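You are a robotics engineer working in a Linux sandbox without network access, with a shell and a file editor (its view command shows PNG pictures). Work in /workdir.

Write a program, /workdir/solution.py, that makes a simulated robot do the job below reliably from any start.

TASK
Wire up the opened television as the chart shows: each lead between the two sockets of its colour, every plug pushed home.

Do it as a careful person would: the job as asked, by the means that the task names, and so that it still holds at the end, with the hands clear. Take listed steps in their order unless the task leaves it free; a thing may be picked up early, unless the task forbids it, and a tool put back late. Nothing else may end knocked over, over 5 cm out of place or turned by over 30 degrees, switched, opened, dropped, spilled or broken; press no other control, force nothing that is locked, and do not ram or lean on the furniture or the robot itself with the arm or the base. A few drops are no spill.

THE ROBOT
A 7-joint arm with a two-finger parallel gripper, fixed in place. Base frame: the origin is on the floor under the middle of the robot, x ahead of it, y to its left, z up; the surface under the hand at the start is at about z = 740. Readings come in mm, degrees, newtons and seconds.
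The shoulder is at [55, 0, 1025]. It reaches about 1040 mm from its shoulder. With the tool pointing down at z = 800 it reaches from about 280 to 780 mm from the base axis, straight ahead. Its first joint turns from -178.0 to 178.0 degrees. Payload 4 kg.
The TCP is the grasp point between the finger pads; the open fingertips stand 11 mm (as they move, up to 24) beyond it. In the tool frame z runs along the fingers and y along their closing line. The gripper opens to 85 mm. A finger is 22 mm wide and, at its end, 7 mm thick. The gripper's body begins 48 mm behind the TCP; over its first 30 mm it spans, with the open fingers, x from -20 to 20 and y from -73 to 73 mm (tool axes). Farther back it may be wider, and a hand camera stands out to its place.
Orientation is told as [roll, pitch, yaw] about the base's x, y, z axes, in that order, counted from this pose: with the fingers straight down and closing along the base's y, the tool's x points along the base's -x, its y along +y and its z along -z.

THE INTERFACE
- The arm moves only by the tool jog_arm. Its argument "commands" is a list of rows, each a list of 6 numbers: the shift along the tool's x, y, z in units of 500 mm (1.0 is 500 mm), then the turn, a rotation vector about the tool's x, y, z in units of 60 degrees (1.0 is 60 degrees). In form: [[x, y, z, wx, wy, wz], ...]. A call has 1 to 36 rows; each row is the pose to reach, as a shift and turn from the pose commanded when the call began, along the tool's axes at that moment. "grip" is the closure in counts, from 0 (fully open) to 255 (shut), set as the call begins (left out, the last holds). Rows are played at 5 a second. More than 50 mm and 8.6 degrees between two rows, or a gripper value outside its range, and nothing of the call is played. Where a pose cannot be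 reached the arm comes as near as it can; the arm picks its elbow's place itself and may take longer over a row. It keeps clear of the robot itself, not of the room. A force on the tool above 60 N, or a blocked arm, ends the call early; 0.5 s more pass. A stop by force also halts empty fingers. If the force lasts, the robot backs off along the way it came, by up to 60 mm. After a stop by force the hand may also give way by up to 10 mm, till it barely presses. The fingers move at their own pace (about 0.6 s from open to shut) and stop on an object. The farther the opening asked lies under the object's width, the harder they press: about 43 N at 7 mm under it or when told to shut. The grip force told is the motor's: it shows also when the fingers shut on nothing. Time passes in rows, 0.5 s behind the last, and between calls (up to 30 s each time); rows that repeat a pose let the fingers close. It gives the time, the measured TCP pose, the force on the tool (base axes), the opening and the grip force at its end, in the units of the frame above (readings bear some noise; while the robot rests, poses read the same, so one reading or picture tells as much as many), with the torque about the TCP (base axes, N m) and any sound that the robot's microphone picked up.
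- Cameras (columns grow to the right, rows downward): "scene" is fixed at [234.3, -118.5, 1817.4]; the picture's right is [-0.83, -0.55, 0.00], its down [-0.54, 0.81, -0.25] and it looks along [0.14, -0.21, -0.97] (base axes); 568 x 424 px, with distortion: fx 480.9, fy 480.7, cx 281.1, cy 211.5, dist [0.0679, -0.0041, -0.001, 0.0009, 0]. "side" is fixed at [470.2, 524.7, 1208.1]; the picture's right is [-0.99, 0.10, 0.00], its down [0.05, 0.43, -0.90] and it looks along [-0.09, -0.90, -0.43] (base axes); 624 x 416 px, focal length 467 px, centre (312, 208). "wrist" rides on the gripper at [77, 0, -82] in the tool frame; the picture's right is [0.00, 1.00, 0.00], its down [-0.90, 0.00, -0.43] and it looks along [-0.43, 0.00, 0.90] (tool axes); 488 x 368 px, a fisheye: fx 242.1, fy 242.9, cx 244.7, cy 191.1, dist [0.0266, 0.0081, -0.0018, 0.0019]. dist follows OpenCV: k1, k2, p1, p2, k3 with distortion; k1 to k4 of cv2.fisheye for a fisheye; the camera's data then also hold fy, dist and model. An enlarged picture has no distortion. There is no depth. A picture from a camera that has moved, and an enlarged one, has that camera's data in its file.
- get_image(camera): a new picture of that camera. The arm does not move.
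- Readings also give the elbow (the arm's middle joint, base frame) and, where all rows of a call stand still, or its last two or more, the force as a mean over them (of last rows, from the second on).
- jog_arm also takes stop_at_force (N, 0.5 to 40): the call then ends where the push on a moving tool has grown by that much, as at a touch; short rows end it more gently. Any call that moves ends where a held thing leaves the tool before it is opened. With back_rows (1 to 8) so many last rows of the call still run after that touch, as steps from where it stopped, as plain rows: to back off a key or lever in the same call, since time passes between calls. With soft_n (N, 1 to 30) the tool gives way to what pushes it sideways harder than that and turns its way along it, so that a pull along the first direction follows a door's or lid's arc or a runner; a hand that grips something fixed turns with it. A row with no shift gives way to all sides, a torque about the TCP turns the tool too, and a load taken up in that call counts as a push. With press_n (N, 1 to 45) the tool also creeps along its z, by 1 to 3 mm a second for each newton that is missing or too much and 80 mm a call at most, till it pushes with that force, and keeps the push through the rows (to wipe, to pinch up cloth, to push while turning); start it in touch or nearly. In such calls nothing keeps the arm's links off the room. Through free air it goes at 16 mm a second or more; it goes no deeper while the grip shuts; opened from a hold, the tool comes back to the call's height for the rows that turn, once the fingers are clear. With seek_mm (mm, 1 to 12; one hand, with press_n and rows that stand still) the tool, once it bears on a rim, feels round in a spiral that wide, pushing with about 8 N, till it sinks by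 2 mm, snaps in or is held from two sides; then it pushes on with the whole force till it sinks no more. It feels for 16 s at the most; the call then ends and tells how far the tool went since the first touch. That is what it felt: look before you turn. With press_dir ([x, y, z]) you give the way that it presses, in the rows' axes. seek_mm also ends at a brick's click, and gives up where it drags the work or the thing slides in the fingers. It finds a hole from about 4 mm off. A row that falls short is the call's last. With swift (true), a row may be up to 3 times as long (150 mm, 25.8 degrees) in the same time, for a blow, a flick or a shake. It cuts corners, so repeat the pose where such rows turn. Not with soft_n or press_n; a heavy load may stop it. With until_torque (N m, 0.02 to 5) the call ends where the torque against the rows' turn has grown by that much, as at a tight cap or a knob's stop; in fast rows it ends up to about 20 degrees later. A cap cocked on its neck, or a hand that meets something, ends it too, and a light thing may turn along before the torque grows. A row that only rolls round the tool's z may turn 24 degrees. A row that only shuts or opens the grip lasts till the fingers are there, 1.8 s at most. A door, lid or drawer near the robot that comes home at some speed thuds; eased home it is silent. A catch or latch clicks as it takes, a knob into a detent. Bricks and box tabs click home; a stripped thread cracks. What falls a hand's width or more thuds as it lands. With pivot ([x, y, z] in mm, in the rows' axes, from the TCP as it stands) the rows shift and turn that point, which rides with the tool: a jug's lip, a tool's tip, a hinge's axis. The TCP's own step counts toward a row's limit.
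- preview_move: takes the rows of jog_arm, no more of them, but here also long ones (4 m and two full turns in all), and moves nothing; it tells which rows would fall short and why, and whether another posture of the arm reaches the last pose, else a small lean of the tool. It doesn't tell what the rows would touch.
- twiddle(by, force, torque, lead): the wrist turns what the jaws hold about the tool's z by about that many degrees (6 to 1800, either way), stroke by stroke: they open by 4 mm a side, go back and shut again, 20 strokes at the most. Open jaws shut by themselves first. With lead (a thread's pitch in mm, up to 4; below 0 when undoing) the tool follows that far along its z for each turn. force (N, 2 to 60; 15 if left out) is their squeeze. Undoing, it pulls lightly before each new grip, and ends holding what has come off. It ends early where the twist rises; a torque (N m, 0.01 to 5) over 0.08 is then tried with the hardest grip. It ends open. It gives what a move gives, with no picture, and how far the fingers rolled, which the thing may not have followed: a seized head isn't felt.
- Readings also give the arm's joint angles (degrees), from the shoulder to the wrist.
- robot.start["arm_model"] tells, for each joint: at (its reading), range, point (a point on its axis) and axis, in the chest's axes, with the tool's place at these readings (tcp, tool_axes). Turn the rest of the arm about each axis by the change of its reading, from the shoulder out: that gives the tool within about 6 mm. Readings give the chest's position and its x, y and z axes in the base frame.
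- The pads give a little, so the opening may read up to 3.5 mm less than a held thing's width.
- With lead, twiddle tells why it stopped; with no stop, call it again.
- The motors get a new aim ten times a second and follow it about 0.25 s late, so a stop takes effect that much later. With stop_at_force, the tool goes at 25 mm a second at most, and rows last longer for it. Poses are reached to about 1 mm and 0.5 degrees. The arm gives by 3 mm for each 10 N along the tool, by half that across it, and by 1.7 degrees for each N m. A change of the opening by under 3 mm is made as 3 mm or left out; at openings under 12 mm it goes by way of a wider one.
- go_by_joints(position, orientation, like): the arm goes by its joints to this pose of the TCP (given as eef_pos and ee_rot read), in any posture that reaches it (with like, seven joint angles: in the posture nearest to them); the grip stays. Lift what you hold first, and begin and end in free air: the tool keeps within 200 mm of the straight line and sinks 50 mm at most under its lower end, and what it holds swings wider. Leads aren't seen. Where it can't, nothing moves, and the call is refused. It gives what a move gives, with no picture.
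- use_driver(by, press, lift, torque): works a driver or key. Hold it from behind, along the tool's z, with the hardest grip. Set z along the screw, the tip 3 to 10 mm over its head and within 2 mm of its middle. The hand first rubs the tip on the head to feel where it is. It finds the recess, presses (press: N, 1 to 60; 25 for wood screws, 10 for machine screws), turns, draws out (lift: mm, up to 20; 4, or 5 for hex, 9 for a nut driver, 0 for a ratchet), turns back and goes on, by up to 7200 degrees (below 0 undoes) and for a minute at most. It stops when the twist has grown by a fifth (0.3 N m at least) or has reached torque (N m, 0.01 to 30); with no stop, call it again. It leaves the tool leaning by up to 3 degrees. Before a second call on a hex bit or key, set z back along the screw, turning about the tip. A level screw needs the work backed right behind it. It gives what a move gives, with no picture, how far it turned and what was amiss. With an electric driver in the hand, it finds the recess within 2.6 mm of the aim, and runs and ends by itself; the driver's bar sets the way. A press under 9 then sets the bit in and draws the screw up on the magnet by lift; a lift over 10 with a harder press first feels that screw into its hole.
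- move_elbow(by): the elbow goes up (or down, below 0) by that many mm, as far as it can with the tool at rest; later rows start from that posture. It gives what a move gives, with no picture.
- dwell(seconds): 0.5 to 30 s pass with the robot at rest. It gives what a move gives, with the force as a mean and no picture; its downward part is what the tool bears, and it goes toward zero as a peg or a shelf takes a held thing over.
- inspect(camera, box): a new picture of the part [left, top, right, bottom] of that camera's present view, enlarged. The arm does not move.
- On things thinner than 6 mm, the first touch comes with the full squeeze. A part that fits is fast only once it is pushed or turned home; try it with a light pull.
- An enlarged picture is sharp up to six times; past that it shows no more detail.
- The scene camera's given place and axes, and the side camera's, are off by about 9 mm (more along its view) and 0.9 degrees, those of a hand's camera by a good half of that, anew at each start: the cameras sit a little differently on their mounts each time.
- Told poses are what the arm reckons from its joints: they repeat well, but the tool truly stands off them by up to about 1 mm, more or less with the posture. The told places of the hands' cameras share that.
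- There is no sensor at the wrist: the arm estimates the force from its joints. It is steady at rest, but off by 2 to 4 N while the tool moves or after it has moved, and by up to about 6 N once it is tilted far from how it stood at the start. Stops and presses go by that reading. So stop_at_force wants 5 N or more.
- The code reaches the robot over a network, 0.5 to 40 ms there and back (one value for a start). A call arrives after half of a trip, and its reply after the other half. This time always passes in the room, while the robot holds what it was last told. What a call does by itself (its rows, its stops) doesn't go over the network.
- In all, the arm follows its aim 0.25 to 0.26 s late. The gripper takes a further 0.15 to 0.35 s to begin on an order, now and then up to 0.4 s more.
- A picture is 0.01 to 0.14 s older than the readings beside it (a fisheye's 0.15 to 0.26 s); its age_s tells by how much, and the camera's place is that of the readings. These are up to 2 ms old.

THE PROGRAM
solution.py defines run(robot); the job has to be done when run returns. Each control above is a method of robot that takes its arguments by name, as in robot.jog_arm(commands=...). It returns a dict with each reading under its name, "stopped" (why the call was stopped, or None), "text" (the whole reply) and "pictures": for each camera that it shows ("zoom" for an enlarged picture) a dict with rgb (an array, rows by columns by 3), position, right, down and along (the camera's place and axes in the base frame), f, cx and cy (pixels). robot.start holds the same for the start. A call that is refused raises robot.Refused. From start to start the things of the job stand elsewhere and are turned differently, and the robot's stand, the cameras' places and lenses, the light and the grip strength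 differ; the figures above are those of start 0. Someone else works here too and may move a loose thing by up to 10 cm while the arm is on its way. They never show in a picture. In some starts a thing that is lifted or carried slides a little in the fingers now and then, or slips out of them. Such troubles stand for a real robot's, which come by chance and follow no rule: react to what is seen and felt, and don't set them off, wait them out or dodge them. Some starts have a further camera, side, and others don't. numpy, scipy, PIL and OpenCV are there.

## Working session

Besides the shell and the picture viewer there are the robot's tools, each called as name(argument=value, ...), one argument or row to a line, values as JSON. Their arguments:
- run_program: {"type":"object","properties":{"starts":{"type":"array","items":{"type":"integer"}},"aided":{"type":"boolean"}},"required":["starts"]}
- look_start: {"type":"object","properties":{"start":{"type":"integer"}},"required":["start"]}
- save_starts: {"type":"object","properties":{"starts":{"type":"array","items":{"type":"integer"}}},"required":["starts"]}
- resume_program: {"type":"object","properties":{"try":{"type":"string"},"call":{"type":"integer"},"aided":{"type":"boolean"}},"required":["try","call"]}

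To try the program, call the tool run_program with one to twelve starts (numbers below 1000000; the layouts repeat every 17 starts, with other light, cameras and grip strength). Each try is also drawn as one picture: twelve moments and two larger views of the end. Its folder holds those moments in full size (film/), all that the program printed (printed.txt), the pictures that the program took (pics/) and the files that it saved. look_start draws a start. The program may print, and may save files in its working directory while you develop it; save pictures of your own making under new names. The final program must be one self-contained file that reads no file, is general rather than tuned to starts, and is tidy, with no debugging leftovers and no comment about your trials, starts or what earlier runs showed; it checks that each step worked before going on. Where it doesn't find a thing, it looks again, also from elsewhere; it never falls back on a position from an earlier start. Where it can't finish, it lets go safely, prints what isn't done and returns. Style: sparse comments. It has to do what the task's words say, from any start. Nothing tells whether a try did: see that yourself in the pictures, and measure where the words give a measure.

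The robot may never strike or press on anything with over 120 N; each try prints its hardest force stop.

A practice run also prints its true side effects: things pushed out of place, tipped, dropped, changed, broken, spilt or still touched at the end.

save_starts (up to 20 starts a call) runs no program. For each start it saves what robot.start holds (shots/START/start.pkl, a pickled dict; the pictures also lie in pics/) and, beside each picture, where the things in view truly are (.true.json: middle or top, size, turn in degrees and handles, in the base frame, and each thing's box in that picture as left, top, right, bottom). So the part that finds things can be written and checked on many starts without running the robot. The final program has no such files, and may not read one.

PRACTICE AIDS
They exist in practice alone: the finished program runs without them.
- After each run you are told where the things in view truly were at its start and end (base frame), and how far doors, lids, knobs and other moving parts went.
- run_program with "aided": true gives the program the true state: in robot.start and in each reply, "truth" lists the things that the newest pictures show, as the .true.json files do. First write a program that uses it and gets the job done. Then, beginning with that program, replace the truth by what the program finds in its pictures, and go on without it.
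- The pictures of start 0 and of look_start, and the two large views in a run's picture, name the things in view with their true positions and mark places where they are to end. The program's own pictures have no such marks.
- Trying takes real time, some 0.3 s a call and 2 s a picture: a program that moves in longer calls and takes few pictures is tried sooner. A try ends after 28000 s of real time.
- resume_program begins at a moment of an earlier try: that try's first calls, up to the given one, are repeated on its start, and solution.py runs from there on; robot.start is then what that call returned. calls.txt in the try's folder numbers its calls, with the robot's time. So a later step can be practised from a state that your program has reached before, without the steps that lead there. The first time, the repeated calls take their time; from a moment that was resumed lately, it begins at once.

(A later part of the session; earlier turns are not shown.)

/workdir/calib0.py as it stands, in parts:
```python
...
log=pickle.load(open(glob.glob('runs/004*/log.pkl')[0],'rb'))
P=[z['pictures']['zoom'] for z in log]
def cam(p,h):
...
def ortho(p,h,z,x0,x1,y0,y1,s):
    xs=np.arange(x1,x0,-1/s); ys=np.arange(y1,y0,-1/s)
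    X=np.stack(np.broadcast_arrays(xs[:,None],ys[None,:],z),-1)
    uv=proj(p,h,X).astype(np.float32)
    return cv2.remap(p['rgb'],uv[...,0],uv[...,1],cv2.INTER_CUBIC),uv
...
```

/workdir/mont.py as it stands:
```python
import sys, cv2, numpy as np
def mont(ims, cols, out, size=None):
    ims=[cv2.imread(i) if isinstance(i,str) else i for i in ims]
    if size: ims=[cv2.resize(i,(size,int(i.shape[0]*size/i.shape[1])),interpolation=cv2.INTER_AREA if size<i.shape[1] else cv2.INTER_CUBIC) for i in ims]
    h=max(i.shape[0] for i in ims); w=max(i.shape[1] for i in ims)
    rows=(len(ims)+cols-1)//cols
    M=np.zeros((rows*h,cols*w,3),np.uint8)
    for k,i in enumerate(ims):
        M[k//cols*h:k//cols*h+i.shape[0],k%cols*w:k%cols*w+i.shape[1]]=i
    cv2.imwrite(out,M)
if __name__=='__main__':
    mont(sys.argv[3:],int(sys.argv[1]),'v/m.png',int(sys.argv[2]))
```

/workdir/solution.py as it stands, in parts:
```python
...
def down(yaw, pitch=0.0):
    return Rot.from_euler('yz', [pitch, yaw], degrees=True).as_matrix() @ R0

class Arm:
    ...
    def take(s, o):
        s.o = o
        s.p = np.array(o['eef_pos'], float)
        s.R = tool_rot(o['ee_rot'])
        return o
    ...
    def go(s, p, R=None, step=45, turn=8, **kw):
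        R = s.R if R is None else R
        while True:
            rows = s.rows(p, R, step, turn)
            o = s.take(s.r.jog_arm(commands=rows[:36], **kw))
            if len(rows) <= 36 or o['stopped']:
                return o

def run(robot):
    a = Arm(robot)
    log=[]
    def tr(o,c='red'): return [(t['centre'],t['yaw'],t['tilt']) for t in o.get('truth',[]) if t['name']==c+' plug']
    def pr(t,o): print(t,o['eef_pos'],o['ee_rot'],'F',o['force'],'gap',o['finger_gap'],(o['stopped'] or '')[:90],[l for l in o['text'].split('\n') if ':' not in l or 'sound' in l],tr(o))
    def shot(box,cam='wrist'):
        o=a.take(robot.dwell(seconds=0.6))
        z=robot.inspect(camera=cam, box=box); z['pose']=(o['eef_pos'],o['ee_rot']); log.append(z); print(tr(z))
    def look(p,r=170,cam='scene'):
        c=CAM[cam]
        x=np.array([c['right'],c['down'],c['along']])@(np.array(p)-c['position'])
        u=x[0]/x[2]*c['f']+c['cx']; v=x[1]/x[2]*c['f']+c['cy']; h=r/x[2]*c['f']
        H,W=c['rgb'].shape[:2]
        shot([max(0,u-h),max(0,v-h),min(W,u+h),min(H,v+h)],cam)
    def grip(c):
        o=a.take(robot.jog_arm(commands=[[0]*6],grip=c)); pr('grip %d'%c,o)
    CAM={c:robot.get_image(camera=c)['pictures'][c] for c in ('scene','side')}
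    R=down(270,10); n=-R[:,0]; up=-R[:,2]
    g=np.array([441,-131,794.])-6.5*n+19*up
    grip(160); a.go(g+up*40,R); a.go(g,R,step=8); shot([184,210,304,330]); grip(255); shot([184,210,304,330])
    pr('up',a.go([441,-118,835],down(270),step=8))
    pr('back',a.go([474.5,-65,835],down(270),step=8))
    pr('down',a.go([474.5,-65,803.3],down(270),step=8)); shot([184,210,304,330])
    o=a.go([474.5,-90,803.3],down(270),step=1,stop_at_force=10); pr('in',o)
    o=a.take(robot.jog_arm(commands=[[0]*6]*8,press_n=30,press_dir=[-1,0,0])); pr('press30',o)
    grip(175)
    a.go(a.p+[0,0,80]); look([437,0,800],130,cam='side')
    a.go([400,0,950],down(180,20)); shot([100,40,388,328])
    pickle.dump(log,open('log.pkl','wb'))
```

resume_program(
  try="007_start3",
  call=71,
  aided=true,
)

```text
start 3: the program ran to its end; ended at 159 s after 48 calls; force stops 0; side effects: none; picture: runs/008_start3/film.png
truly, at the start (base frame, mm): red lead middle [362.0, 283.0, 744.0]; red plug middle [252.0, 288.0, 746.0], turned 86.0 degrees; red plug middle [473.0, 279.0, 747.0], turned -91.0 degrees; green lead middle [428.0, 281.0, 743.0]; green plug middle [325.0, 322.0, 746.0], turned 68.0 degrees; green plug middle [530.0, 239.0, 746.0], turned -111.0 degrees; orange lead middle [364.0, 366.0, 744.0]; orange plug middle [257.0, 339.0, 746.0], turned 104.0 degrees; orange plug middle [471.0, 392.0, 747.0], turned -76.0 degrees; purple lead middle [433.0, 384.0, 743.0]; purple plug middle [333.0, 432.0, 746.0], turned 65.0 degrees; purple plug middle [532.0, 337.0, 746.0], turned -115.0 degrees; yellow lead middle [399.0, -284.0, 743.0]; yellow plug middle [289.0, -289.0, 746.0], turned 93.0 degrees; yellow plug middle [510.0, -279.0, 746.0], turned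 -87.0 degrees; blue lead middle [511.0, -293.0, 743.0]
truly, at the end (base frame, mm): red lead middle [443.0, -52.0, 792.0]; red plug middle [438.0, 57.0, 778.0], turned 1.0 degrees; red plug middle [449.0, -162.0, 795.0], turned -176.0 degrees; green lead middle [427.0, 280.0, 743.0]; green plug middle [325.0, 322.0, 746.0], turned 68.0 degrees; green plug middle [530.0, 239.0, 746.0], turned -111.0 degrees; orange lead middle [364.0, 366.0, 744.0]; orange plug middle [257.0, 339.0, 746.0], turned 104.0 degrees; orange plug middle [471.0, 392.0, 747.0], turned -76.0 degrees; purple lead middle [433.0, 384.0, 743.0]; purple plug middle [333.0, 432.0, 746.0], turned 65.0 degrees; purple plug middle [532.0, 337.0, 746.0], turned -115.0 degrees; yellow lead middle [399.0, -284.0, 743.0]; yellow plug middle [289.0, -289.0, 746.0], turned 93.0 degrees; yellow plug middle [510.0, -279.0, 746.0], turned -87.0 degrees; blue lead middle [511.0, -293.0, 743.0]
grip 160 [437.3, -107.2, 879.0] [-0.3, 0.2, -86.6] F [1.3, 0.0, -0.1] gap 31.5  [] [([438.0, 88.0, 785.0], 0.0, 90), ([441.0, -131.0, 794.0], 180.0, 80)]
[([438.0, 88.0, 785.0], 0.0, 90), ([441.0, -131.0, 794.0], 180.0, 80)]
grip 255 [440.8, -127.7, 813.5] [0.1, 9.9, -90.1] F [1.4, 1.1, 0.8] gap 19.9  [] [([438.0, 88.0, 785.0], 0.0, 90), ([441.0, -131.0, 794.0], 180.0, 80)]
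[([438.0, 88.0, 785.0], 0.0, 90), ([441.0, -131.0, 794.0], 180.0, 80)]
up [439.2, -124.2, 821.2] [0.1, 6.5, -89.3] F [1.1, 1.1, -1.1] gap 19.9  [] [([438.0, 88.0, 785.0], 0.0, 90), ([439.0, -129.0, 802.0], -179.0, 83)]
back [439.6, -121.5, 822.5] [0.1, 6.5, -89.3] F [2.0, 0.1, -0.8] gap 19.9  [] [([438.0, 88.0, 785.0], 0.0, 90), ([440.0, -126.0, 803.0], -179.0, 84)]
down [439.9, -119.5, 822.2] [0.1, 6.5, -88.8] F [1.4, -0.1, -0.7] gap 19.9  [] [([438.0, 88.0, 785.0], 0.0, 90), ([440.0, -124.0, 803.0], -179.0, 84)]
[([438.0, 88.0, 785.0], 0.0, 90), ([440.0, -125.0, 803.0], -179.0, 83)]
in [444.6, -111.1, 819.4] [0.4, -0.5, -84.9] F [-0.4, -1.5, -1.8] gap 19.9 stopped in row 5: the arm was blocked (hand on something outside); the commanded pose is n [] [([438.0, 88.0, 784.0], 0.0, 90), ([445.0, -119.0, 801.0], -175.0, 91)]
press30 [448.5, -154.6, 819.1] [0.5, -0.4, -84.9] F [1.8, 2.2, -0.9] gap 19.9  [] [([438.0, 57.0, 778.0], 1.0, 74), ([449.0, -162.0, 800.0], -175.0, 91)]
grip 175 [448.6, -154.5, 819.1] [0.5, -0.4, -84.9] F [1.8, 2.1, -0.9] gap 26.9  [] [([438.0, 57.0, 778.0], 1.0, 74), ([449.0, -162.0, 795.0], -176.0, 83)]
[([438.0, 57.0, 778.0], 1.0, 74), ([449.0, -162.0, 795.0], -176.0, 83)]
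[([438.0, 57.0, 778.0], 1.0, 74), ([449.0, -162.0, 795.0], -176.0, 83)]
```

```bash
cd /workdir; python3 mont.py 5 380 $(ls runs/008*/pics/*zoom.png | tail -5)
```

```text
(no output)
```

View /workdir/v/m.png

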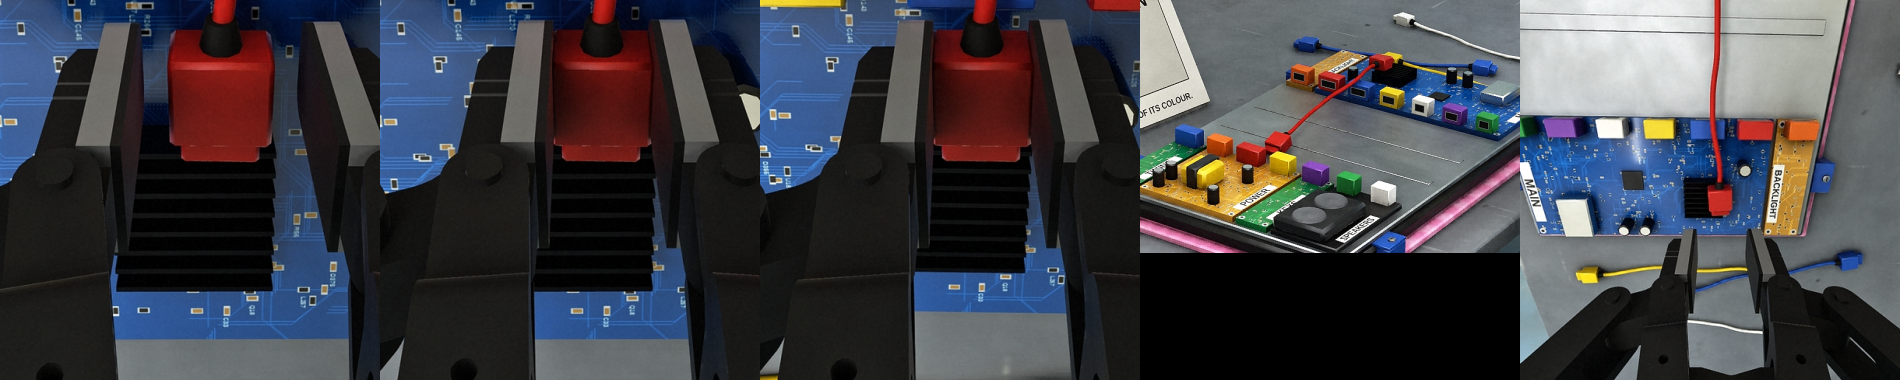

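```bash
cd /workdir; python3 - <<'EOF'
s=open('solution.py').read()
s=s.replace("    R=down(270,10);","    print(a.o.get('joint angles')); a.go([437,-100,920]); o=a.take(robot.go_by_joints(position=[437,-110,900], orientation=[0,0,-90], like=[-16,20,0,110,0,50,106])); print(o['joint angles'])\n    R=down(270,10);")
s=s.replace("a = Arm(robot)","robot.start=robot.dwell(seconds=0.5); a = Arm(robot)")
open('solution.py','w').write(s)
EOF
```

```text
(no output)
```

resume_program(
  try="007_start3",
  call=71,
  aided=true,
)

```text
start 3: the program ran to its end; ended at 149 s after 27 calls; force stops 0; side effects: none; picture: runs/009_start3/film.png
truly, at the start (base frame, mm): red lead middle [362.0, 283.0, 744.0]; red plug middle [252.0, 288.0, 746.0], turned 86.0 degrees; red plug middle [473.0, 279.0, 747.0], turned -91.0 degrees; green lead middle [428.0, 281.0, 743.0]; green plug middle [325.0, 322.0, 746.0], turned 68.0 degrees; green plug middle [530.0, 239.0, 746.0], turned -111.0 degrees; orange lead middle [364.0, 366.0, 744.0]; orange plug middle [257.0, 339.0, 746.0], turned 104.0 degrees; orange plug middle [471.0, 392.0, 747.0], turned -76.0 degrees; purple lead middle [433.0, 384.0, 743.0]; purple plug middle [333.0, 432.0, 746.0], turned 65.0 degrees; purple plug middle [532.0, 337.0, 746.0], turned -115.0 degrees; yellow lead middle [399.0, -284.0, 743.0]; yellow plug middle [289.0, -289.0, 746.0], turned 93.0 degrees; yellow plug middle [510.0, -279.0, 746.0], turned -87.0 degrees; blue lead middle [511.0, -293.0, 743.0]
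truly, at the end (base frame, mm): red lead middle [440.0, -10.0, 778.0]; red plug middle [438.0, 88.0, 784.0], turned 0.0 degrees; red plug middle [476.0, -88.0, 785.0], turned -180.0 degrees; green lead middle [427.0, 280.0, 743.0]; green plug middle [325.0, 322.0, 746.0], turned 68.0 degrees; green plug middle [530.0, 239.0, 746.0], turned -111.0 degrees; orange lead middle [364.0, 366.0, 744.0]; orange plug middle [257.0, 339.0, 746.0], turned 104.0 degrees; orange plug middle [471.0, 392.0, 747.0], turned -76.0 degrees; purple lead middle [433.0, 384.0, 743.0]; purple plug middle [333.0, 432.0, 746.0], turned 65.0 degrees; purple plug middle [532.0, 337.0, 746.0], turned -115.0 degrees; yellow lead middle [399.0, -284.0, 743.0]; yellow plug middle [289.0, -289.0, 746.0], turned 93.0 degrees; yellow plug middle [510.0, -279.0, 746.0], turned -87.0 degrees; blue lead middle [511.0, -293.0, 743.0]
[26.5, 85.9, 121.8, 112.3, -72.2, 117.5, -175.2]
[-14.5, 21.7, 2.4, 109.2, -0.9, 49.3, 107.2]
grip 160 [436.8, -110.1, 900.5] [-0.2, -0.1, -90.1] F [0.5, -1.2, -0.4] gap 31.5  [] [([438.0, 88.0, 785.0], 0.0, 90), ([441.0, -131.0, 794.0], 180.0, 80)]
[([438.0, 88.0, 785.0], 0.0, 90), ([441.0, -131.0, 794.0], 180.0, 80)]
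grip 255 [441.2, -128.3, 813.2] [-0.1, 9.8, -90.1] F [1.0, 0.5, -0.9] gap 19.9  [] [([438.0, 88.0, 785.0], 0.0, 90), ([441.0, -131.0, 794.0], 180.0, 80)]
[([438.0, 88.0, 785.0], 0.0, 90), ([441.0, -131.0, 794.0], 180.0, 80)]
up [441.5, -117.8, 834.9] [0.0, 0.3, -90.1] F [0.9, 0.3, -0.2] gap 19.9  [] [([438.0, 88.0, 785.0], 0.0, 90), ([442.0, -124.0, 816.0], 180.0, 90)]
back [473.5, -64.6, 834.6] [0.0, -0.1, -89.8] F [0.6, 1.3, -1.0] gap 19.9  [] [([438.0, 88.0, 785.0], 0.0, 90), ([474.0, -71.0, 816.0], -180.0, 90)]
down [474.7, -65.0, 803.8] [0.0, -0.1, -89.8] F [0.9, -0.4, -0.9] gap 19.9  [] [([438.0, 88.0, 785.0], 0.0, 90), ([475.0, -71.0, 785.0], -180.0, 90)]
[([438.0, 88.0, 785.0], 0.0, 90), ([475.0, -72.0, 785.0], -180.0, 90)]
in [474.8, -76.1, 803.2] [0.0, 0.4, -89.6] F [1.8, -0.1, -1.4] gap 19.9 stopped in row 18: the force on the tool changed by as much as was asked; the commanded po [] [([438.0, 88.0, 784.0], 0.0, 90), ([475.0, -82.0, 785.0], -179.0, 89)]
press30 [475.6, -82.5, 803.5] [-0.1, 1.1, -89.3] F [4.9, 29.9, -0.4] gap 19.9  [] [([438.0, 88.0, 784.0], 0.0, 90), ([476.0, -88.0, 785.0], -179.0, 89)]
grip 175 [475.3, -82.9, 803.4] [-0.1, 1.0, -89.4] F [1.1, 0.4, -1.6] gap 26.9  [] [([438.0, 88.0, 784.0], 0.0, 90), ([476.0, -88.0, 785.0], -180.0, 89)]
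[([438.0, 88.0, 784.0], 0.0, 90), ([476.0, -88.0, 785.0], -180.0, 89)]
[([438.0, 88.0, 784.0], 0.0, 90), ([476.0, -88.0, 785.0], -180.0, 89)]
```

```bash
cd /workdir; head -3 runs/009*/printed.txt; python3 mont.py 3 440 $(ls runs/009*/pics/*zoom.png | tail -3)
```

```text
[26.5, 85.9, 121.8, 112.3, -72.2, 117.5, -175.2]
[-14.5, 21.7, 2.4, 109.2, -0.9, 49.3, 107.2]
grip 160 [436.8, -110.1, 900.5] [-0.2, -0.1, -90.1] F [0.5, -1.2, -0.4] gap 31.5  [] [([438.0, 88.0, 785.0], 0.0, 90), ([441.0, -131.0, 794.0], 180.0, 80)]
```

View /workdir/v/m.png

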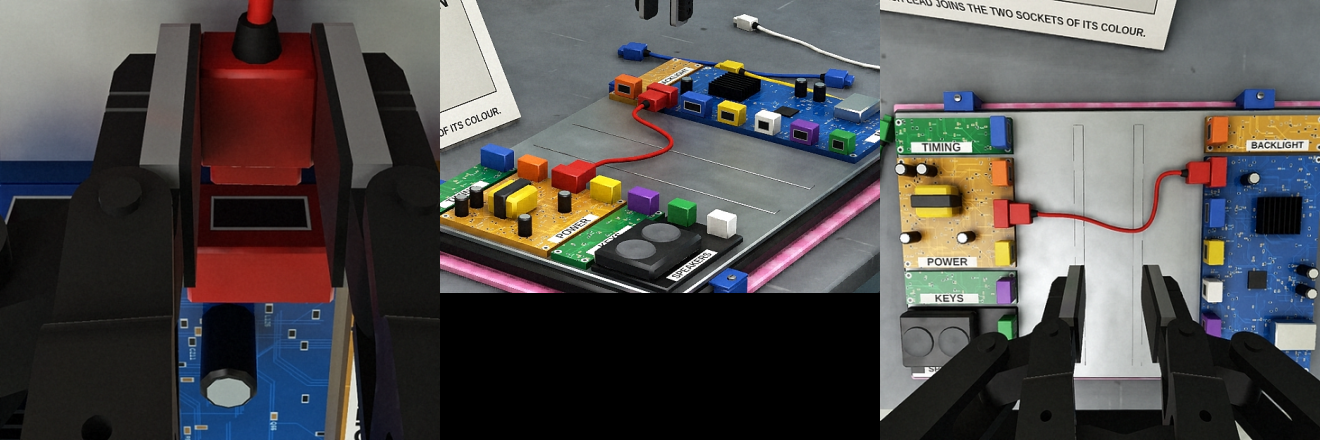

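```bash
cd /workdir; cat runs/009*/calls.txt | tail -20 | head -12; python3 - <<'EOF'
s=open('solution.py').read()
i=s.index("    CAM={")
s=s[:i]+'''    R=down(270)
    def goto(p):
        for i in range(3):
            a.go(p,R,step=5); a.take(robot.dwell(seconds=0.5))
            if np.linalg.norm(a.p-p)<0.35: break
    for dx,dz in ((0,0),(0,-1),(0,-2),(0,-3),(0,1),(0,2),(0,3),(1.5,0),(3,0),(-1.5,0),(-3,0)):
        p=np.array([475+dx,-72,803.3+dz]); goto(p); p0=a.p.copy()
        out=[]
        o=a.take(robot.jog_arm(commands=[[0]*6]*6,press_n=6,press_dir=[-1,0,0])); out.append((o['eef_pos'],o['force']))
        o=a.take(robot.jog_arm(commands=[[0]*6]*6,press_n=14,press_dir=[-1,0,0])); out.append((o['eef_pos'],o['force']))
        o=a.take(robot.jog_arm(commands=[[0]*6]*6,press_n=25,press_dir=[-1,0,0])); out.append((o['eef_pos'],o['force']))
        print(dx,dz,p0,out,[l for l in o['text'].split('\\n') if 'sound' in l or ':' not in l])
        o=a.take(robot.jog_arm(commands=[[0.002*k,0,0,0,0,0] for k in range(1,19,2)]))
'''
open('solution.py','w').write(s)
EOF
```

```text
79 125.0 s jog_arm
80 126.2 s dwell
81 126.2 s inspect
82 127.3 s jog_arm
83 128.4 s dwell
84 128.4 s inspect
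85 129.9 s jog_arm
86 132.0 s jog_arm
87 133.3 s jog_arm
88 134.4 s dwell
89 134.4 s inspect
90 138.6 s jog_arm
```

resume_program(
  try="009_start3",
  call=88,
)

```text
start 3: the program ran to its end; ended at 270 s after 99 calls; force stops 0; side effects: hn red b is still touched; picture: runs/010_start3/film.png
truly, at the start (base frame, mm): red lead middle [362.0, 283.0, 744.0]; red plug middle [252.0, 288.0, 746.0], turned 86.0 degrees; red plug middle [473.0, 279.0, 747.0], turned -91.0 degrees; green lead middle [428.0, 281.0, 743.0]; green plug middle [325.0, 322.0, 746.0], turned 68.0 degrees; green plug middle [530.0, 239.0, 746.0], turned -111.0 degrees; orange lead middle [364.0, 366.0, 744.0]; orange plug middle [257.0, 339.0, 746.0], turned 104.0 degrees; orange plug middle [471.0, 392.0, 747.0], turned -76.0 degrees; purple lead middle [433.0, 384.0, 743.0]; purple plug middle [333.0, 432.0, 746.0], turned 65.0 degrees; purple plug middle [532.0, 337.0, 746.0], turned -115.0 degrees; yellow lead middle [399.0, -284.0, 743.0]; yellow plug middle [289.0, -289.0, 746.0], turned 93.0 degrees; yellow plug middle [510.0, -279.0, 746.0], turned -87.0 degrees; blue lead middle [511.0, -293.0, 743.0]
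truly, at the end (base frame, mm): red lead middle [437.0, -7.0, 778.0]; red plug middle [438.0, 88.0, 785.0], turned 0.0 degrees; red plug middle [472.0, -81.0, 785.0], turned 180.0 degrees; green lead middle [427.0, 280.0, 743.0]; green plug middle [325.0, 322.0, 746.0], turned 68.0 degrees; green plug middle [530.0, 239.0, 746.0], turned -111.0 degrees; orange lead middle [364.0, 366.0, 744.0]; orange plug middle [257.0, 339.0, 746.0], turned 104.0 degrees; orange plug middle [471.0, 392.0, 747.0], turned -76.0 degrees; purple lead middle [433.0, 384.0, 743.0]; purple plug middle [333.0, 432.0, 746.0], turned 65.0 degrees; purple plug middle [532.0, 337.0, 746.0], turned -115.0 degrees; yellow lead middle [399.0, -284.0, 743.0]; yellow plug middle [289.0, -289.0, 746.0], turned 93.0 degrees; yellow plug middle [510.0, -279.0, 746.0], turned -87.0 degrees; blue lead middle [511.0, -293.0, 743.0]
0 0 [474.9 -72.1 803.4] [([474.6, -75.9, 803.3], [1.1, 6.9, -0.5]), ([475.2, -76.7, 803.1], [2.3, 13.7, -0.6]), ([475.7, -82.5, 803.5], [3.6, 22.6, -0.6])] []
0 -1 [474.9 -71.6 802. ] [([475.1, -76.0, 803.0], [1.9, 5.2, 1.7]), ([475.1, -77.1, 803.2], [2.3, 15.2, 2.0]), ([475.5, -82.6, 803.3], [2.0, 25.1, 2.8])] []
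0 -2 [474.9 -71.8 801.7] [([474.8, -75.9, 802.9], [1.3, 5.8, 2.2]), ([475.1, -77.0, 803.3], [0.0, 14.1, 3.3]), ([475.4, -82.4, 803.2], [1.4, 24.4, 4.8])] []
0 -3 [475.  -71.5 800.8] [([475.0, -75.5, 800.3], [0.8, 7.0, -0.5]), ([475.0, -75.6, 800.5], [0.9, 14.3, -0.1]), ([475.0, -75.8, 800.7], [0.8, 25.4, 0.7])] []
0 1 [475.1 -72.3 804.2] [([474.9, -76.1, 803.1], [1.0, 5.4, -2.5]), ([475.4, -77.1, 803.4], [2.6, 13.6, -2.5]), ([475.6, -82.7, 803.4], [1.5, 24.5, -1.8])] []
0 2 [475.4 -71.7 805.4] [([474.8, -75.3, 805.8], [1.6, 6.8, -0.4]), ([474.7, -75.4, 805.9], [1.5, 12.7, -0.2]), ([474.7, -75.6, 806.1], [0.9, 24.7, 0.7])] []
0 3 [474.9 -71.9 806.5] [([474.3, -75.4, 806.7], [0.0, 5.9, -0.9]), ([474.3, -75.5, 806.8], [0.1, 13.6, -0.1]), ([474.3, -75.6, 806.9], [-0.4, 24.0, 2.7])] []
1.5 0 [476.8 -71.5 803.3] [([477.0, -75.8, 803.0], [1.4, 5.0, -0.7]), ([476.7, -76.9, 803.2], [-0.6, 13.6, 0.3]), ([476.0, -82.7, 803.3], [0.8, 24.8, 1.4])] []
3 0 [477.7 -72.  803.4] [([478.0, -75.5, 803.4], [1.9, 4.9, -0.4]), ([477.8, -75.7, 803.5], [1.6, 14.4, 0.1]), ([477.7, -75.9, 803.7], [1.1, 25.3, 1.3])] []
-1.5 0 [473.8 -71.9 803.5] [([473.1, -75.7, 803.7], [0.9, 6.6, 0.4]), ([473.1, -75.8, 803.8], [0.5, 14.7, 2.9]), ([473.1, -76.0, 803.9], [0.2, 25.0, 3.8])] []
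-3 0 [472.3 -72.  803.7] [([472.7, -75.7, 803.7], [-1.5, 6.7, 0.1]), ([472.7, -75.7, 803.7], [-0.6, 13.0, 0.0]), ([472.7, -75.9, 803.9], [-1.4, 25.8, 3.2])] []
```

```bash
cd /workdir; cat runs/010*/printed.txt | head -4; tail -5 runs/010*/calls.txt
```

```text
0 0 [474.9 -72.1 803.4] [([474.6, -75.9, 803.3], [1.1, 6.9, -0.5]), ([475.2, -76.7, 803.1], [2.3, 13.7, -0.6]), ([475.7, -82.5, 803.5], [3.6, 22.6, -0.6])] []
0 -1 [474.9 -71.6 802. ] [([475.1, -76.0, 803.0], [1.9, 5.2, 1.7]), ([475.1, -77.1, 803.2], [2.3, 15.2, 2.0]), ([475.5, -82.6, 803.3], [2.0, 25.1, 2.8])] []
0 -2 [474.9 -71.8 801.7] [([474.8, -75.9, 802.9], [1.3, 5.8, 2.2]), ([475.1, -77.0, 803.3], [0.0, 14.1, 3.3]), ([475.4, -82.4, 803.2], [1.4, 24.4, 4.8])] []
0 -3 [475.  -71.5 800.8] [([475.0, -75.5, 800.3], [0.8, 7.0, -0.5]), ([475.0, -75.6, 800.5], [0.9, 14.3, -0.1]), ([475.0, -75.8, 800.7], [0.8, 25.4, 0.7])] []
183 262.4 s dwell
184 264.1 s jog_arm
185 265.9 s jog_arm
186 267.6 s jog_arm
187 269.9 s jog_arm
```

```bash
cd /workdir; cat > t1.py <<'EOF'
from calib0 import *
np.set_printoptions(precision=2,suppress=True)
h=np.load('h3.npy')
# plane sweep height map
s=1.5
zs=np.arange(740,806,1.)
best=None
cost=[]
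use=[0,1,2,7,8,9,14,15]
log0=pickle.load(open(glob.glob('runs/003*/log.pkl')[0],'rb'))
PP=[P[k] for k in use]+[log0[1]['pictures']['zoom']]
for z in zs:
    ims=[];ok=[]
    for p in PP:
        im,uv=ortho(p,h,z,250,550,-240,240,s)
        o=(uv>2).all(-1)&(uv<485).all(-1)
        ims.append(im.astype(np.float32)); ok.append(o)
    ims=np.array(ims); ok=np.array(ok)
    a=np.where(ok[...,None],ims,np.nan); med=np.nanmedian(a,0)
    c=np.nanmean(np.minimum(np.abs(a-med).sum(-1),90),0)
    c=np.where(ok.sum(0)>=3,c,99)
    cost.append(cv2.GaussianBlur(c.astype(np.float32),(0,0),3.5))
    if best is None: best=cost[-1].copy(); col=np.nan_to_num(med)
    m=cost[-1]<best; best[m]=cost[-1][m]; col[m]=np.nan_to_num(med)[m]
Z=zs[np.argmin(cost,0)]
hm=cv2.applyColorMap(np.clip((Z-770)*255/35,0,255).astype(np.uint8),cv2.COLORMAP_TURBO)
col=col[...,::-1].astype(np.uint8).copy()
out=np.vstack([col,hm]); out=cv2.resize(out,None,fx=1.6,fy=1.6)
for k in (0,1):
  for x in range(-140,141,20):
    r=int((150-x)*s*1.6)+k*int(300*s*1.6); cv2.putText(out,str(x),(0,r+3),0,0.4,(255,255,255),1); cv2.line(out,(30,r),(40,r),(255,255,255))
  for y in range(-220,221,20):
    c=int((240-y)*s*1.6); cv2.putText(out,str(y),(c-12,12+k*720),0,0.4,(255,255,255),1); cv2.line(out,(c,15+k*720),(c,25+k*720),(255,255,255))
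cv2.imwrite('v/m.png',out)
np.save('Z.npy',Z)
EOF
python3 t1.py 2>/dev/null
```

```text
(no output)
```

View /workdir/v/m.png

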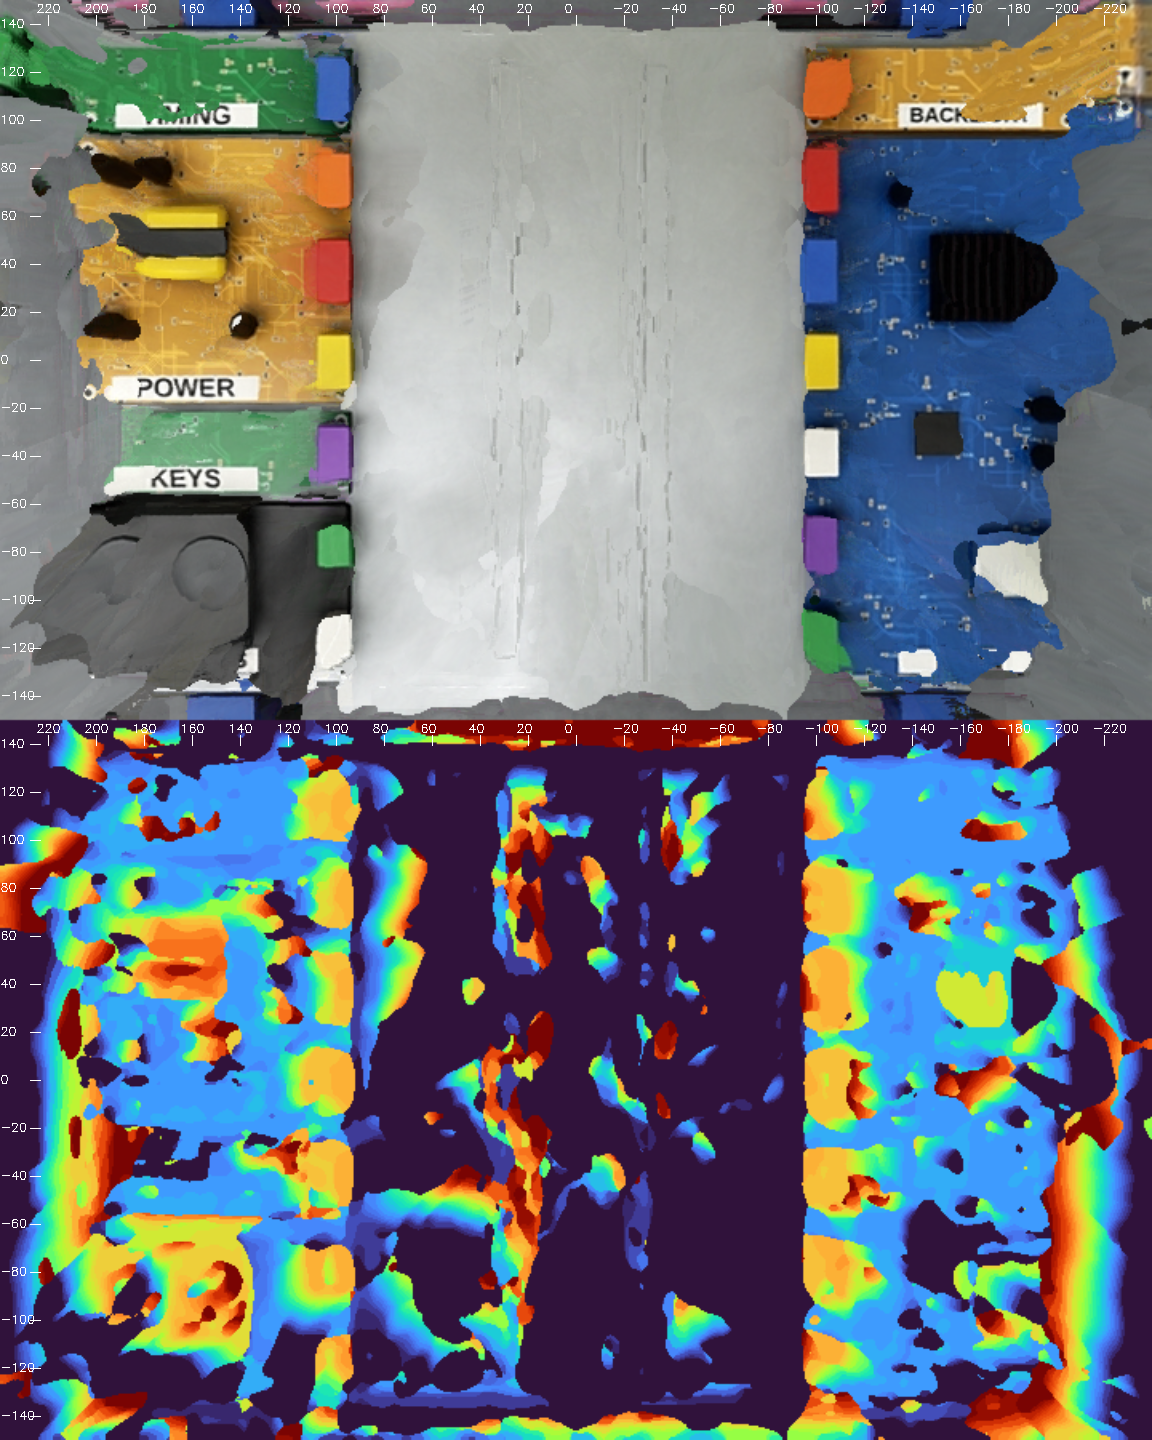

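```bash
mkdir -p /workdir/src; cd /workdir; cat > src/a_model.py <<'EOF'
"""Wires up the opened television: each lead between the two sockets of its colour."""
import cv2
import numpy as np
from scipy.optimize import least_squares
from scipy.spatial.transform import Rotation

# Television frame: x towards the chart, y to the left, z up from the boards' faces (mm).
ROWS = {1: ('blue', 'orange', 'red', 'yellow', 'purple', 'green', 'white'),
        -1: ('orange', 'red', 'blue', 'yellow', 'white', 'purple', 'green')}
PITCH, FACE = 37.5, 95.0
SOCKET_DEPTH, SOCKET_TOP, SOCKET_WALL, MOUTH_Z = 14.0, 16.5, 3.5, 7.5
PLATE, TABLE = -6.0, -37.0
FRAME, MAT = (140.0, 215.0), (152.0, 227.0)
BOARDS = (('blue', -130, 92, -205, -95), ('amber', -18, 92, 95, 205), ('amber', 96, 130, -205, -95),
          ('green', 96, 130, 95, 205), ('green', -57, -21, 95, 205), ('grey', -130, 130, -90, 90))
# Tall parts on the boards: x from, x to, y from, y to, top.
PARTS = ((64, 76, -140, -128, 19), (17, 53, -184, -148, 14), (-46, -14, -198, -186, 19),
         (-100, -76, -197, -166, 10), (34, 64, 145, 181, 21), (74, 86, 169, 199, 19),
         (8, 20, 133, 145, 19), (8, 20, 186, 198, 19), (-116, -62, 136, 201, 16))

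# Plug frame: x along the nose, z up, origin halfway between the back and the tip.
WIDTH = dict(red=20.0, blue=20.0, orange=16.0, yellow=16.0, purple=16.0, green=13.0, white=13.0)
BACK, SHOULDER, TIP, HALF_HEIGHT = -13.5, 6.5, 13.5, 6.5
NOSE_INSET, NOSE_HALF_HEIGHT, ROUND = 2.0, 3.0, 0.8
SPAN = 221.0

HUES = dict(red=(358, 9, 16), orange=(21, 9, 13), yellow=(51, 9, 14), green=(132, 25, 40),
            blue=(220, 14, 24), purple=(274, 16, 28), amber=(38, 8, 14), pink=(330, 12, 20))

FLIP = np.diag([-1.0, 1.0, -1.0])
UP = np.array([0.0, 0.0, 1.0])


def turn(yaw, pitch=0.0, roll=0.0):
    return Rotation.from_euler('xyz', [roll, pitch, yaw], degrees=True).as_matrix()


def wrap(angle):
    return (angle + 180.0) % 360.0 - 180.0


def unit(v):
    return v / (np.linalg.norm(v, axis=-1, keepdims=True) + 1e-12)


def ramp(x, zero, one):
    return np.clip((x - zero) / (one - zero), 0, 1)


class Pose:
    def __init__(self, p, R=None):
        self.p = np.array(p, float)
        self.R = np.eye(3) if R is None else np.array(R, float)

    def __mul__(self, other):
        return Pose(self.out(other.p), self.R @ other.R)

    def inverse(self):
        return Pose(-self.R.T @ self.p, self.R.T)

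    def out(self, x):
        return np.asarray(x, float) @ self.R.T + self.p

    def into(self, x):
        return (np.asarray(x, float) - self.p) @ self.R

    def shift(self, x=0.0, y=0.0, z=0.0):
        return Pose(self.out([x, y, z]), self.R)

    def lift(self, z):
        return Pose(self.p + z * UP, self.R)

    def nudge(self, d):
        return self * Pose(d[:3], Rotation.from_rotvec(d[3:6], degrees=True).as_matrix())

    def angles(self):
        """Yaw, pitch (nose down) and roll."""
        return Rotation.from_matrix(self.R).as_euler('xyz', degrees=True)[::-1]


class View:
    """A picture with its camera; `fix` corrects the camera's told place."""

    def __init__(self, picture, fix=np.zeros(6)):
        self.rgb = np.ascontiguousarray(picture['rgb'], np.uint8)
        u, _, v = np.linalg.svd(np.array([picture['right'], picture['down'], picture['along']], float).T)
        self.told = Pose(picture['position'], u @ v)
        self.cam = self.told.nudge(fix)
        self.f = np.array([picture['f'], picture.get('fy', picture['f'])], float)
        self.c = np.array([picture['cx'], picture['cy']], float)
        self.model, self.dist = picture.get('model'), picture.get('dist')
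        self.cache = {}

    def project(self, X):
        x = self.cam.into(X)
        q = x[..., :2] / np.maximum(x[..., 2:], 1.0)
        if self.dist is not None:
            k, r2 = self.dist, np.minimum((q * q).sum(-1, keepdims=True), 1e4)
            if self.model == 'fisheye':
                t = np.arctan(np.sqrt(r2))
                q = q * t * np.polyval([k[3], k[2], k[1], k[0], 1], t * t) / np.sqrt(r2 + 1e-12)
            else:
                q = q * np.polyval([k[4], k[1], k[0], 1], np.minimum(r2, 1.0))
        return q * self.f + self.c

    def rays(self, uv):
        q = (np.asarray(uv, float) - self.c) / self.f
        return unit(np.concatenate([q, np.ones_like(q[..., :1])], -1) @ self.cam.R.T)

    def ground(self, uv, z):
        d = self.rays(uv)
        return self.cam.p + d * (z - self.cam.p[2]) / d[..., 2:]

    def scale(self, X):
        return self.f[0] / max(self.cam.into(X)[2], 1.0)

    def inside(self, uv, margin=0):
        h, w = self.rgb.shape[:2]
        return (uv >= margin).all(-1) & (uv[..., 0] <= w - 1 - margin) & (uv[..., 1] <= h - 1 - margin)

    def share(self, colour):
        """How much each pixel looks like that colour, from 0 to 1."""
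        if colour not in self.cache:
            self.cache[colour] = colour_share(self.rgb, colour)
        return self.cache[colour]


def sample(image, uv, border=cv2.BORDER_CONSTANT):
    return cv2.remap(image, uv.astype(np.float32), None, cv2.INTER_LINEAR, borderMode=border)


def grid(frame, half_x, half_y, step, z=0.0):
    xs, ys = np.arange(-half_x, half_x + 1e-6, step), np.arange(-half_y, half_y + 1e-6, step)
    return frame.out(np.stack(np.broadcast_arrays(xs[:, None], ys[None, :], z), -1))


def colour_share(rgb, colour):
    hue, sat, value = cv2.split(cv2.cvtColor(cv2.GaussianBlur(rgb.astype(np.float32), (0, 0), 0.7) / 255,
                                             cv2.COLOR_RGB2HSV))
    if colour == 'grey':
        return ramp(sat, 0.25, 0.15) * ramp(value, 0.2, 0.3)
    centre, full, none = HUES[colour]
    least = 0.15 if colour == 'pink' else 0.3
    return ramp(np.abs(wrap(hue - centre)), none, full) * ramp(sat, least, least + 0.15) * ramp(value, 0.07, 0.14)


EOF
cat > src/b_tv.py <<'EOF'
def match_television(view, frame, reach, step, yaws):
    """Slides and turns the boards' colour pattern over the view; gives the score and the pose."""
    uv = view.project(grid(frame, reach + 260, reach + 260, step))
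    maps = {c: sample(view.share(c), uv) for c in ('blue', 'amber', 'green', 'grey')}
    best = (-1.0, frame)
    for yaw in yaws:
        cells = grid(Pose(np.zeros(3), turn(-yaw)), 260, 260, step)
        shapes = {c: np.zeros(cells.shape[:2], np.float32) for c in maps}
        for c, x0, x1, y0, y1 in BOARDS:
            shapes[c] += (ramp(np.minimum(cells[..., 0] - x0, x1 - cells[..., 0]), -step / 2, step / 2)
                          * ramp(np.minimum(cells[..., 1] - y0, y1 - cells[..., 1]), -step / 2, step / 2))
        score = np.prod([np.maximum(cv2.matchTemplate(maps[c], shapes[c] / shapes[c].sum(), cv2.TM_CCORR), 0) + 0.02
                         for c in maps], 0) ** 0.25
        i, j = np.unravel_index(score.argmax(), score.shape)
        if score[i, j] > best[0]:
            best = (score[i, j], frame * Pose([i * step - reach, j * step - reach, 0], turn(yaw)))
    return best


EOF
cat > t1.py <<'EOF'
exec(open('src/a_model.py').read()+open('src/b_tv.py').read())
import pickle,time
from mont import mont
ims=[];out={}
for i in range(17):
    s=pickle.load(open(f'shots/{i}/start.pkl','rb'))
    r=[];t=time.time()
    for c in ('scene','wrist','side'):
        v=View(s['pictures'][c])
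        sc,T=match_television(v,Pose([300,0,777]),800,10,np.arange(-180,180,6))
        sc,T=match_television(v,T,20,4,np.arange(-6,7,2))
        r.append('%s %.2f %s %.0f'%(c,sc,np.round(T.p[:2]),T.angles()[0]))
        if c=='scene':
            ims.append(sample(v.rgb,v.project(grid(T,350,560,3,-30)))[::-1,::-1,::-1].copy()); out[i]=(T.p,T.angles()[0])
    print(i,' | '.join(r),'%.1fs'%(time.time()-t))
mont(ims,5,'v/m.png')
EOF
python3 t1.py
```

```text
0 scene 0.76 [ 354. -365.] -46 | wrist 0.52 [ 374. -355.] -44 | side 0.67 [ 357. -367.] -44 0.4s
1 scene 0.74 [406. -56.] 0 | wrist 0.75 [406. -46.] 0 | side 0.66 [406. -50.] 0 0.4s
2 scene 0.73 [ 307. -313.] -46 | wrist 0.73 [ 323. -323.] -46 | side 0.64 [ 305. -376.] -46 0.4s
3 scene 0.68 [382.  10.] -2 | wrist 0.63 [400.   6.] 0 | side 0.65 [454. -20.] 2 0.4s
4 scene 0.72 [ 287. -342.] -44 | wrist 0.28 [ 558. -201.] 134 | side 0.70 [ 286. -350.] -46 0.4s
5 scene 0.60 [ 267. -303.] -48 | wrist 0.60 [ 291. -352.] -44 | side 0.68 [ 286. -350.] -44 0.4s
6 scene 0.66 [404.   4.] 0 | wrist 0.71 [390.  14.] 0 | side 0.61 [434. -20.] 0 0.4s
7 scene 0.71 [406.  10.] 0 | wrist 0.75 [396. -10.] 0 | side 0.69 [394.  20.] 0 0.4s
8 scene 0.63 [ 280. -384.] -44 | wrist 0.54 [ 287. -362.] -44 | side 0.61 [ 287. -343.] -46 0.4s
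9 scene 0.73 [ 497. -353.] -46 | wrist 0.60 [ 490. -356.] -46 | side 0.62 [ 490. -380.] -44 0.4s
10 scene 0.69 [ 393. -293.] -46 | wrist 0.53 [ 404. -329.] -46 | side 0.65 [ 407. -297.] -44 0.4s
11 scene 0.75 [ 347. -492.] -44 | wrist 0.51 [ 348. -477.] -54 | side 0.66 [ 357. -497.] -46 0.4s
12 scene 0.73 [ 354. -360.] -44 | wrist 0.65 [ 349. -361.] -44 | side 0.46 [ 353. -347.] -46 0.4s
13 scene 0.54 [ 367. -262.] -46 | wrist 0.69 [ 354. -300.] -44 | side 0.63 [ 357. -288.] -46 0.4s
14 scene 0.73 [474. -14.] 2 | wrist 0.68 [446. -10.] 0 | side 0.66 [470.  -4.] 0 0.4s
15 scene 0.64 [416. -40.] 0 | wrist 0.73 [404.   6.] 0 | side 0.56 [406.   4.] 0 0.4s
16 scene 0.67 [ 350. -396.] -46 | wrist 0.72 [ 397. -397.] -44 | side 0.50 [ 413. -363.] -46 0.4s
```

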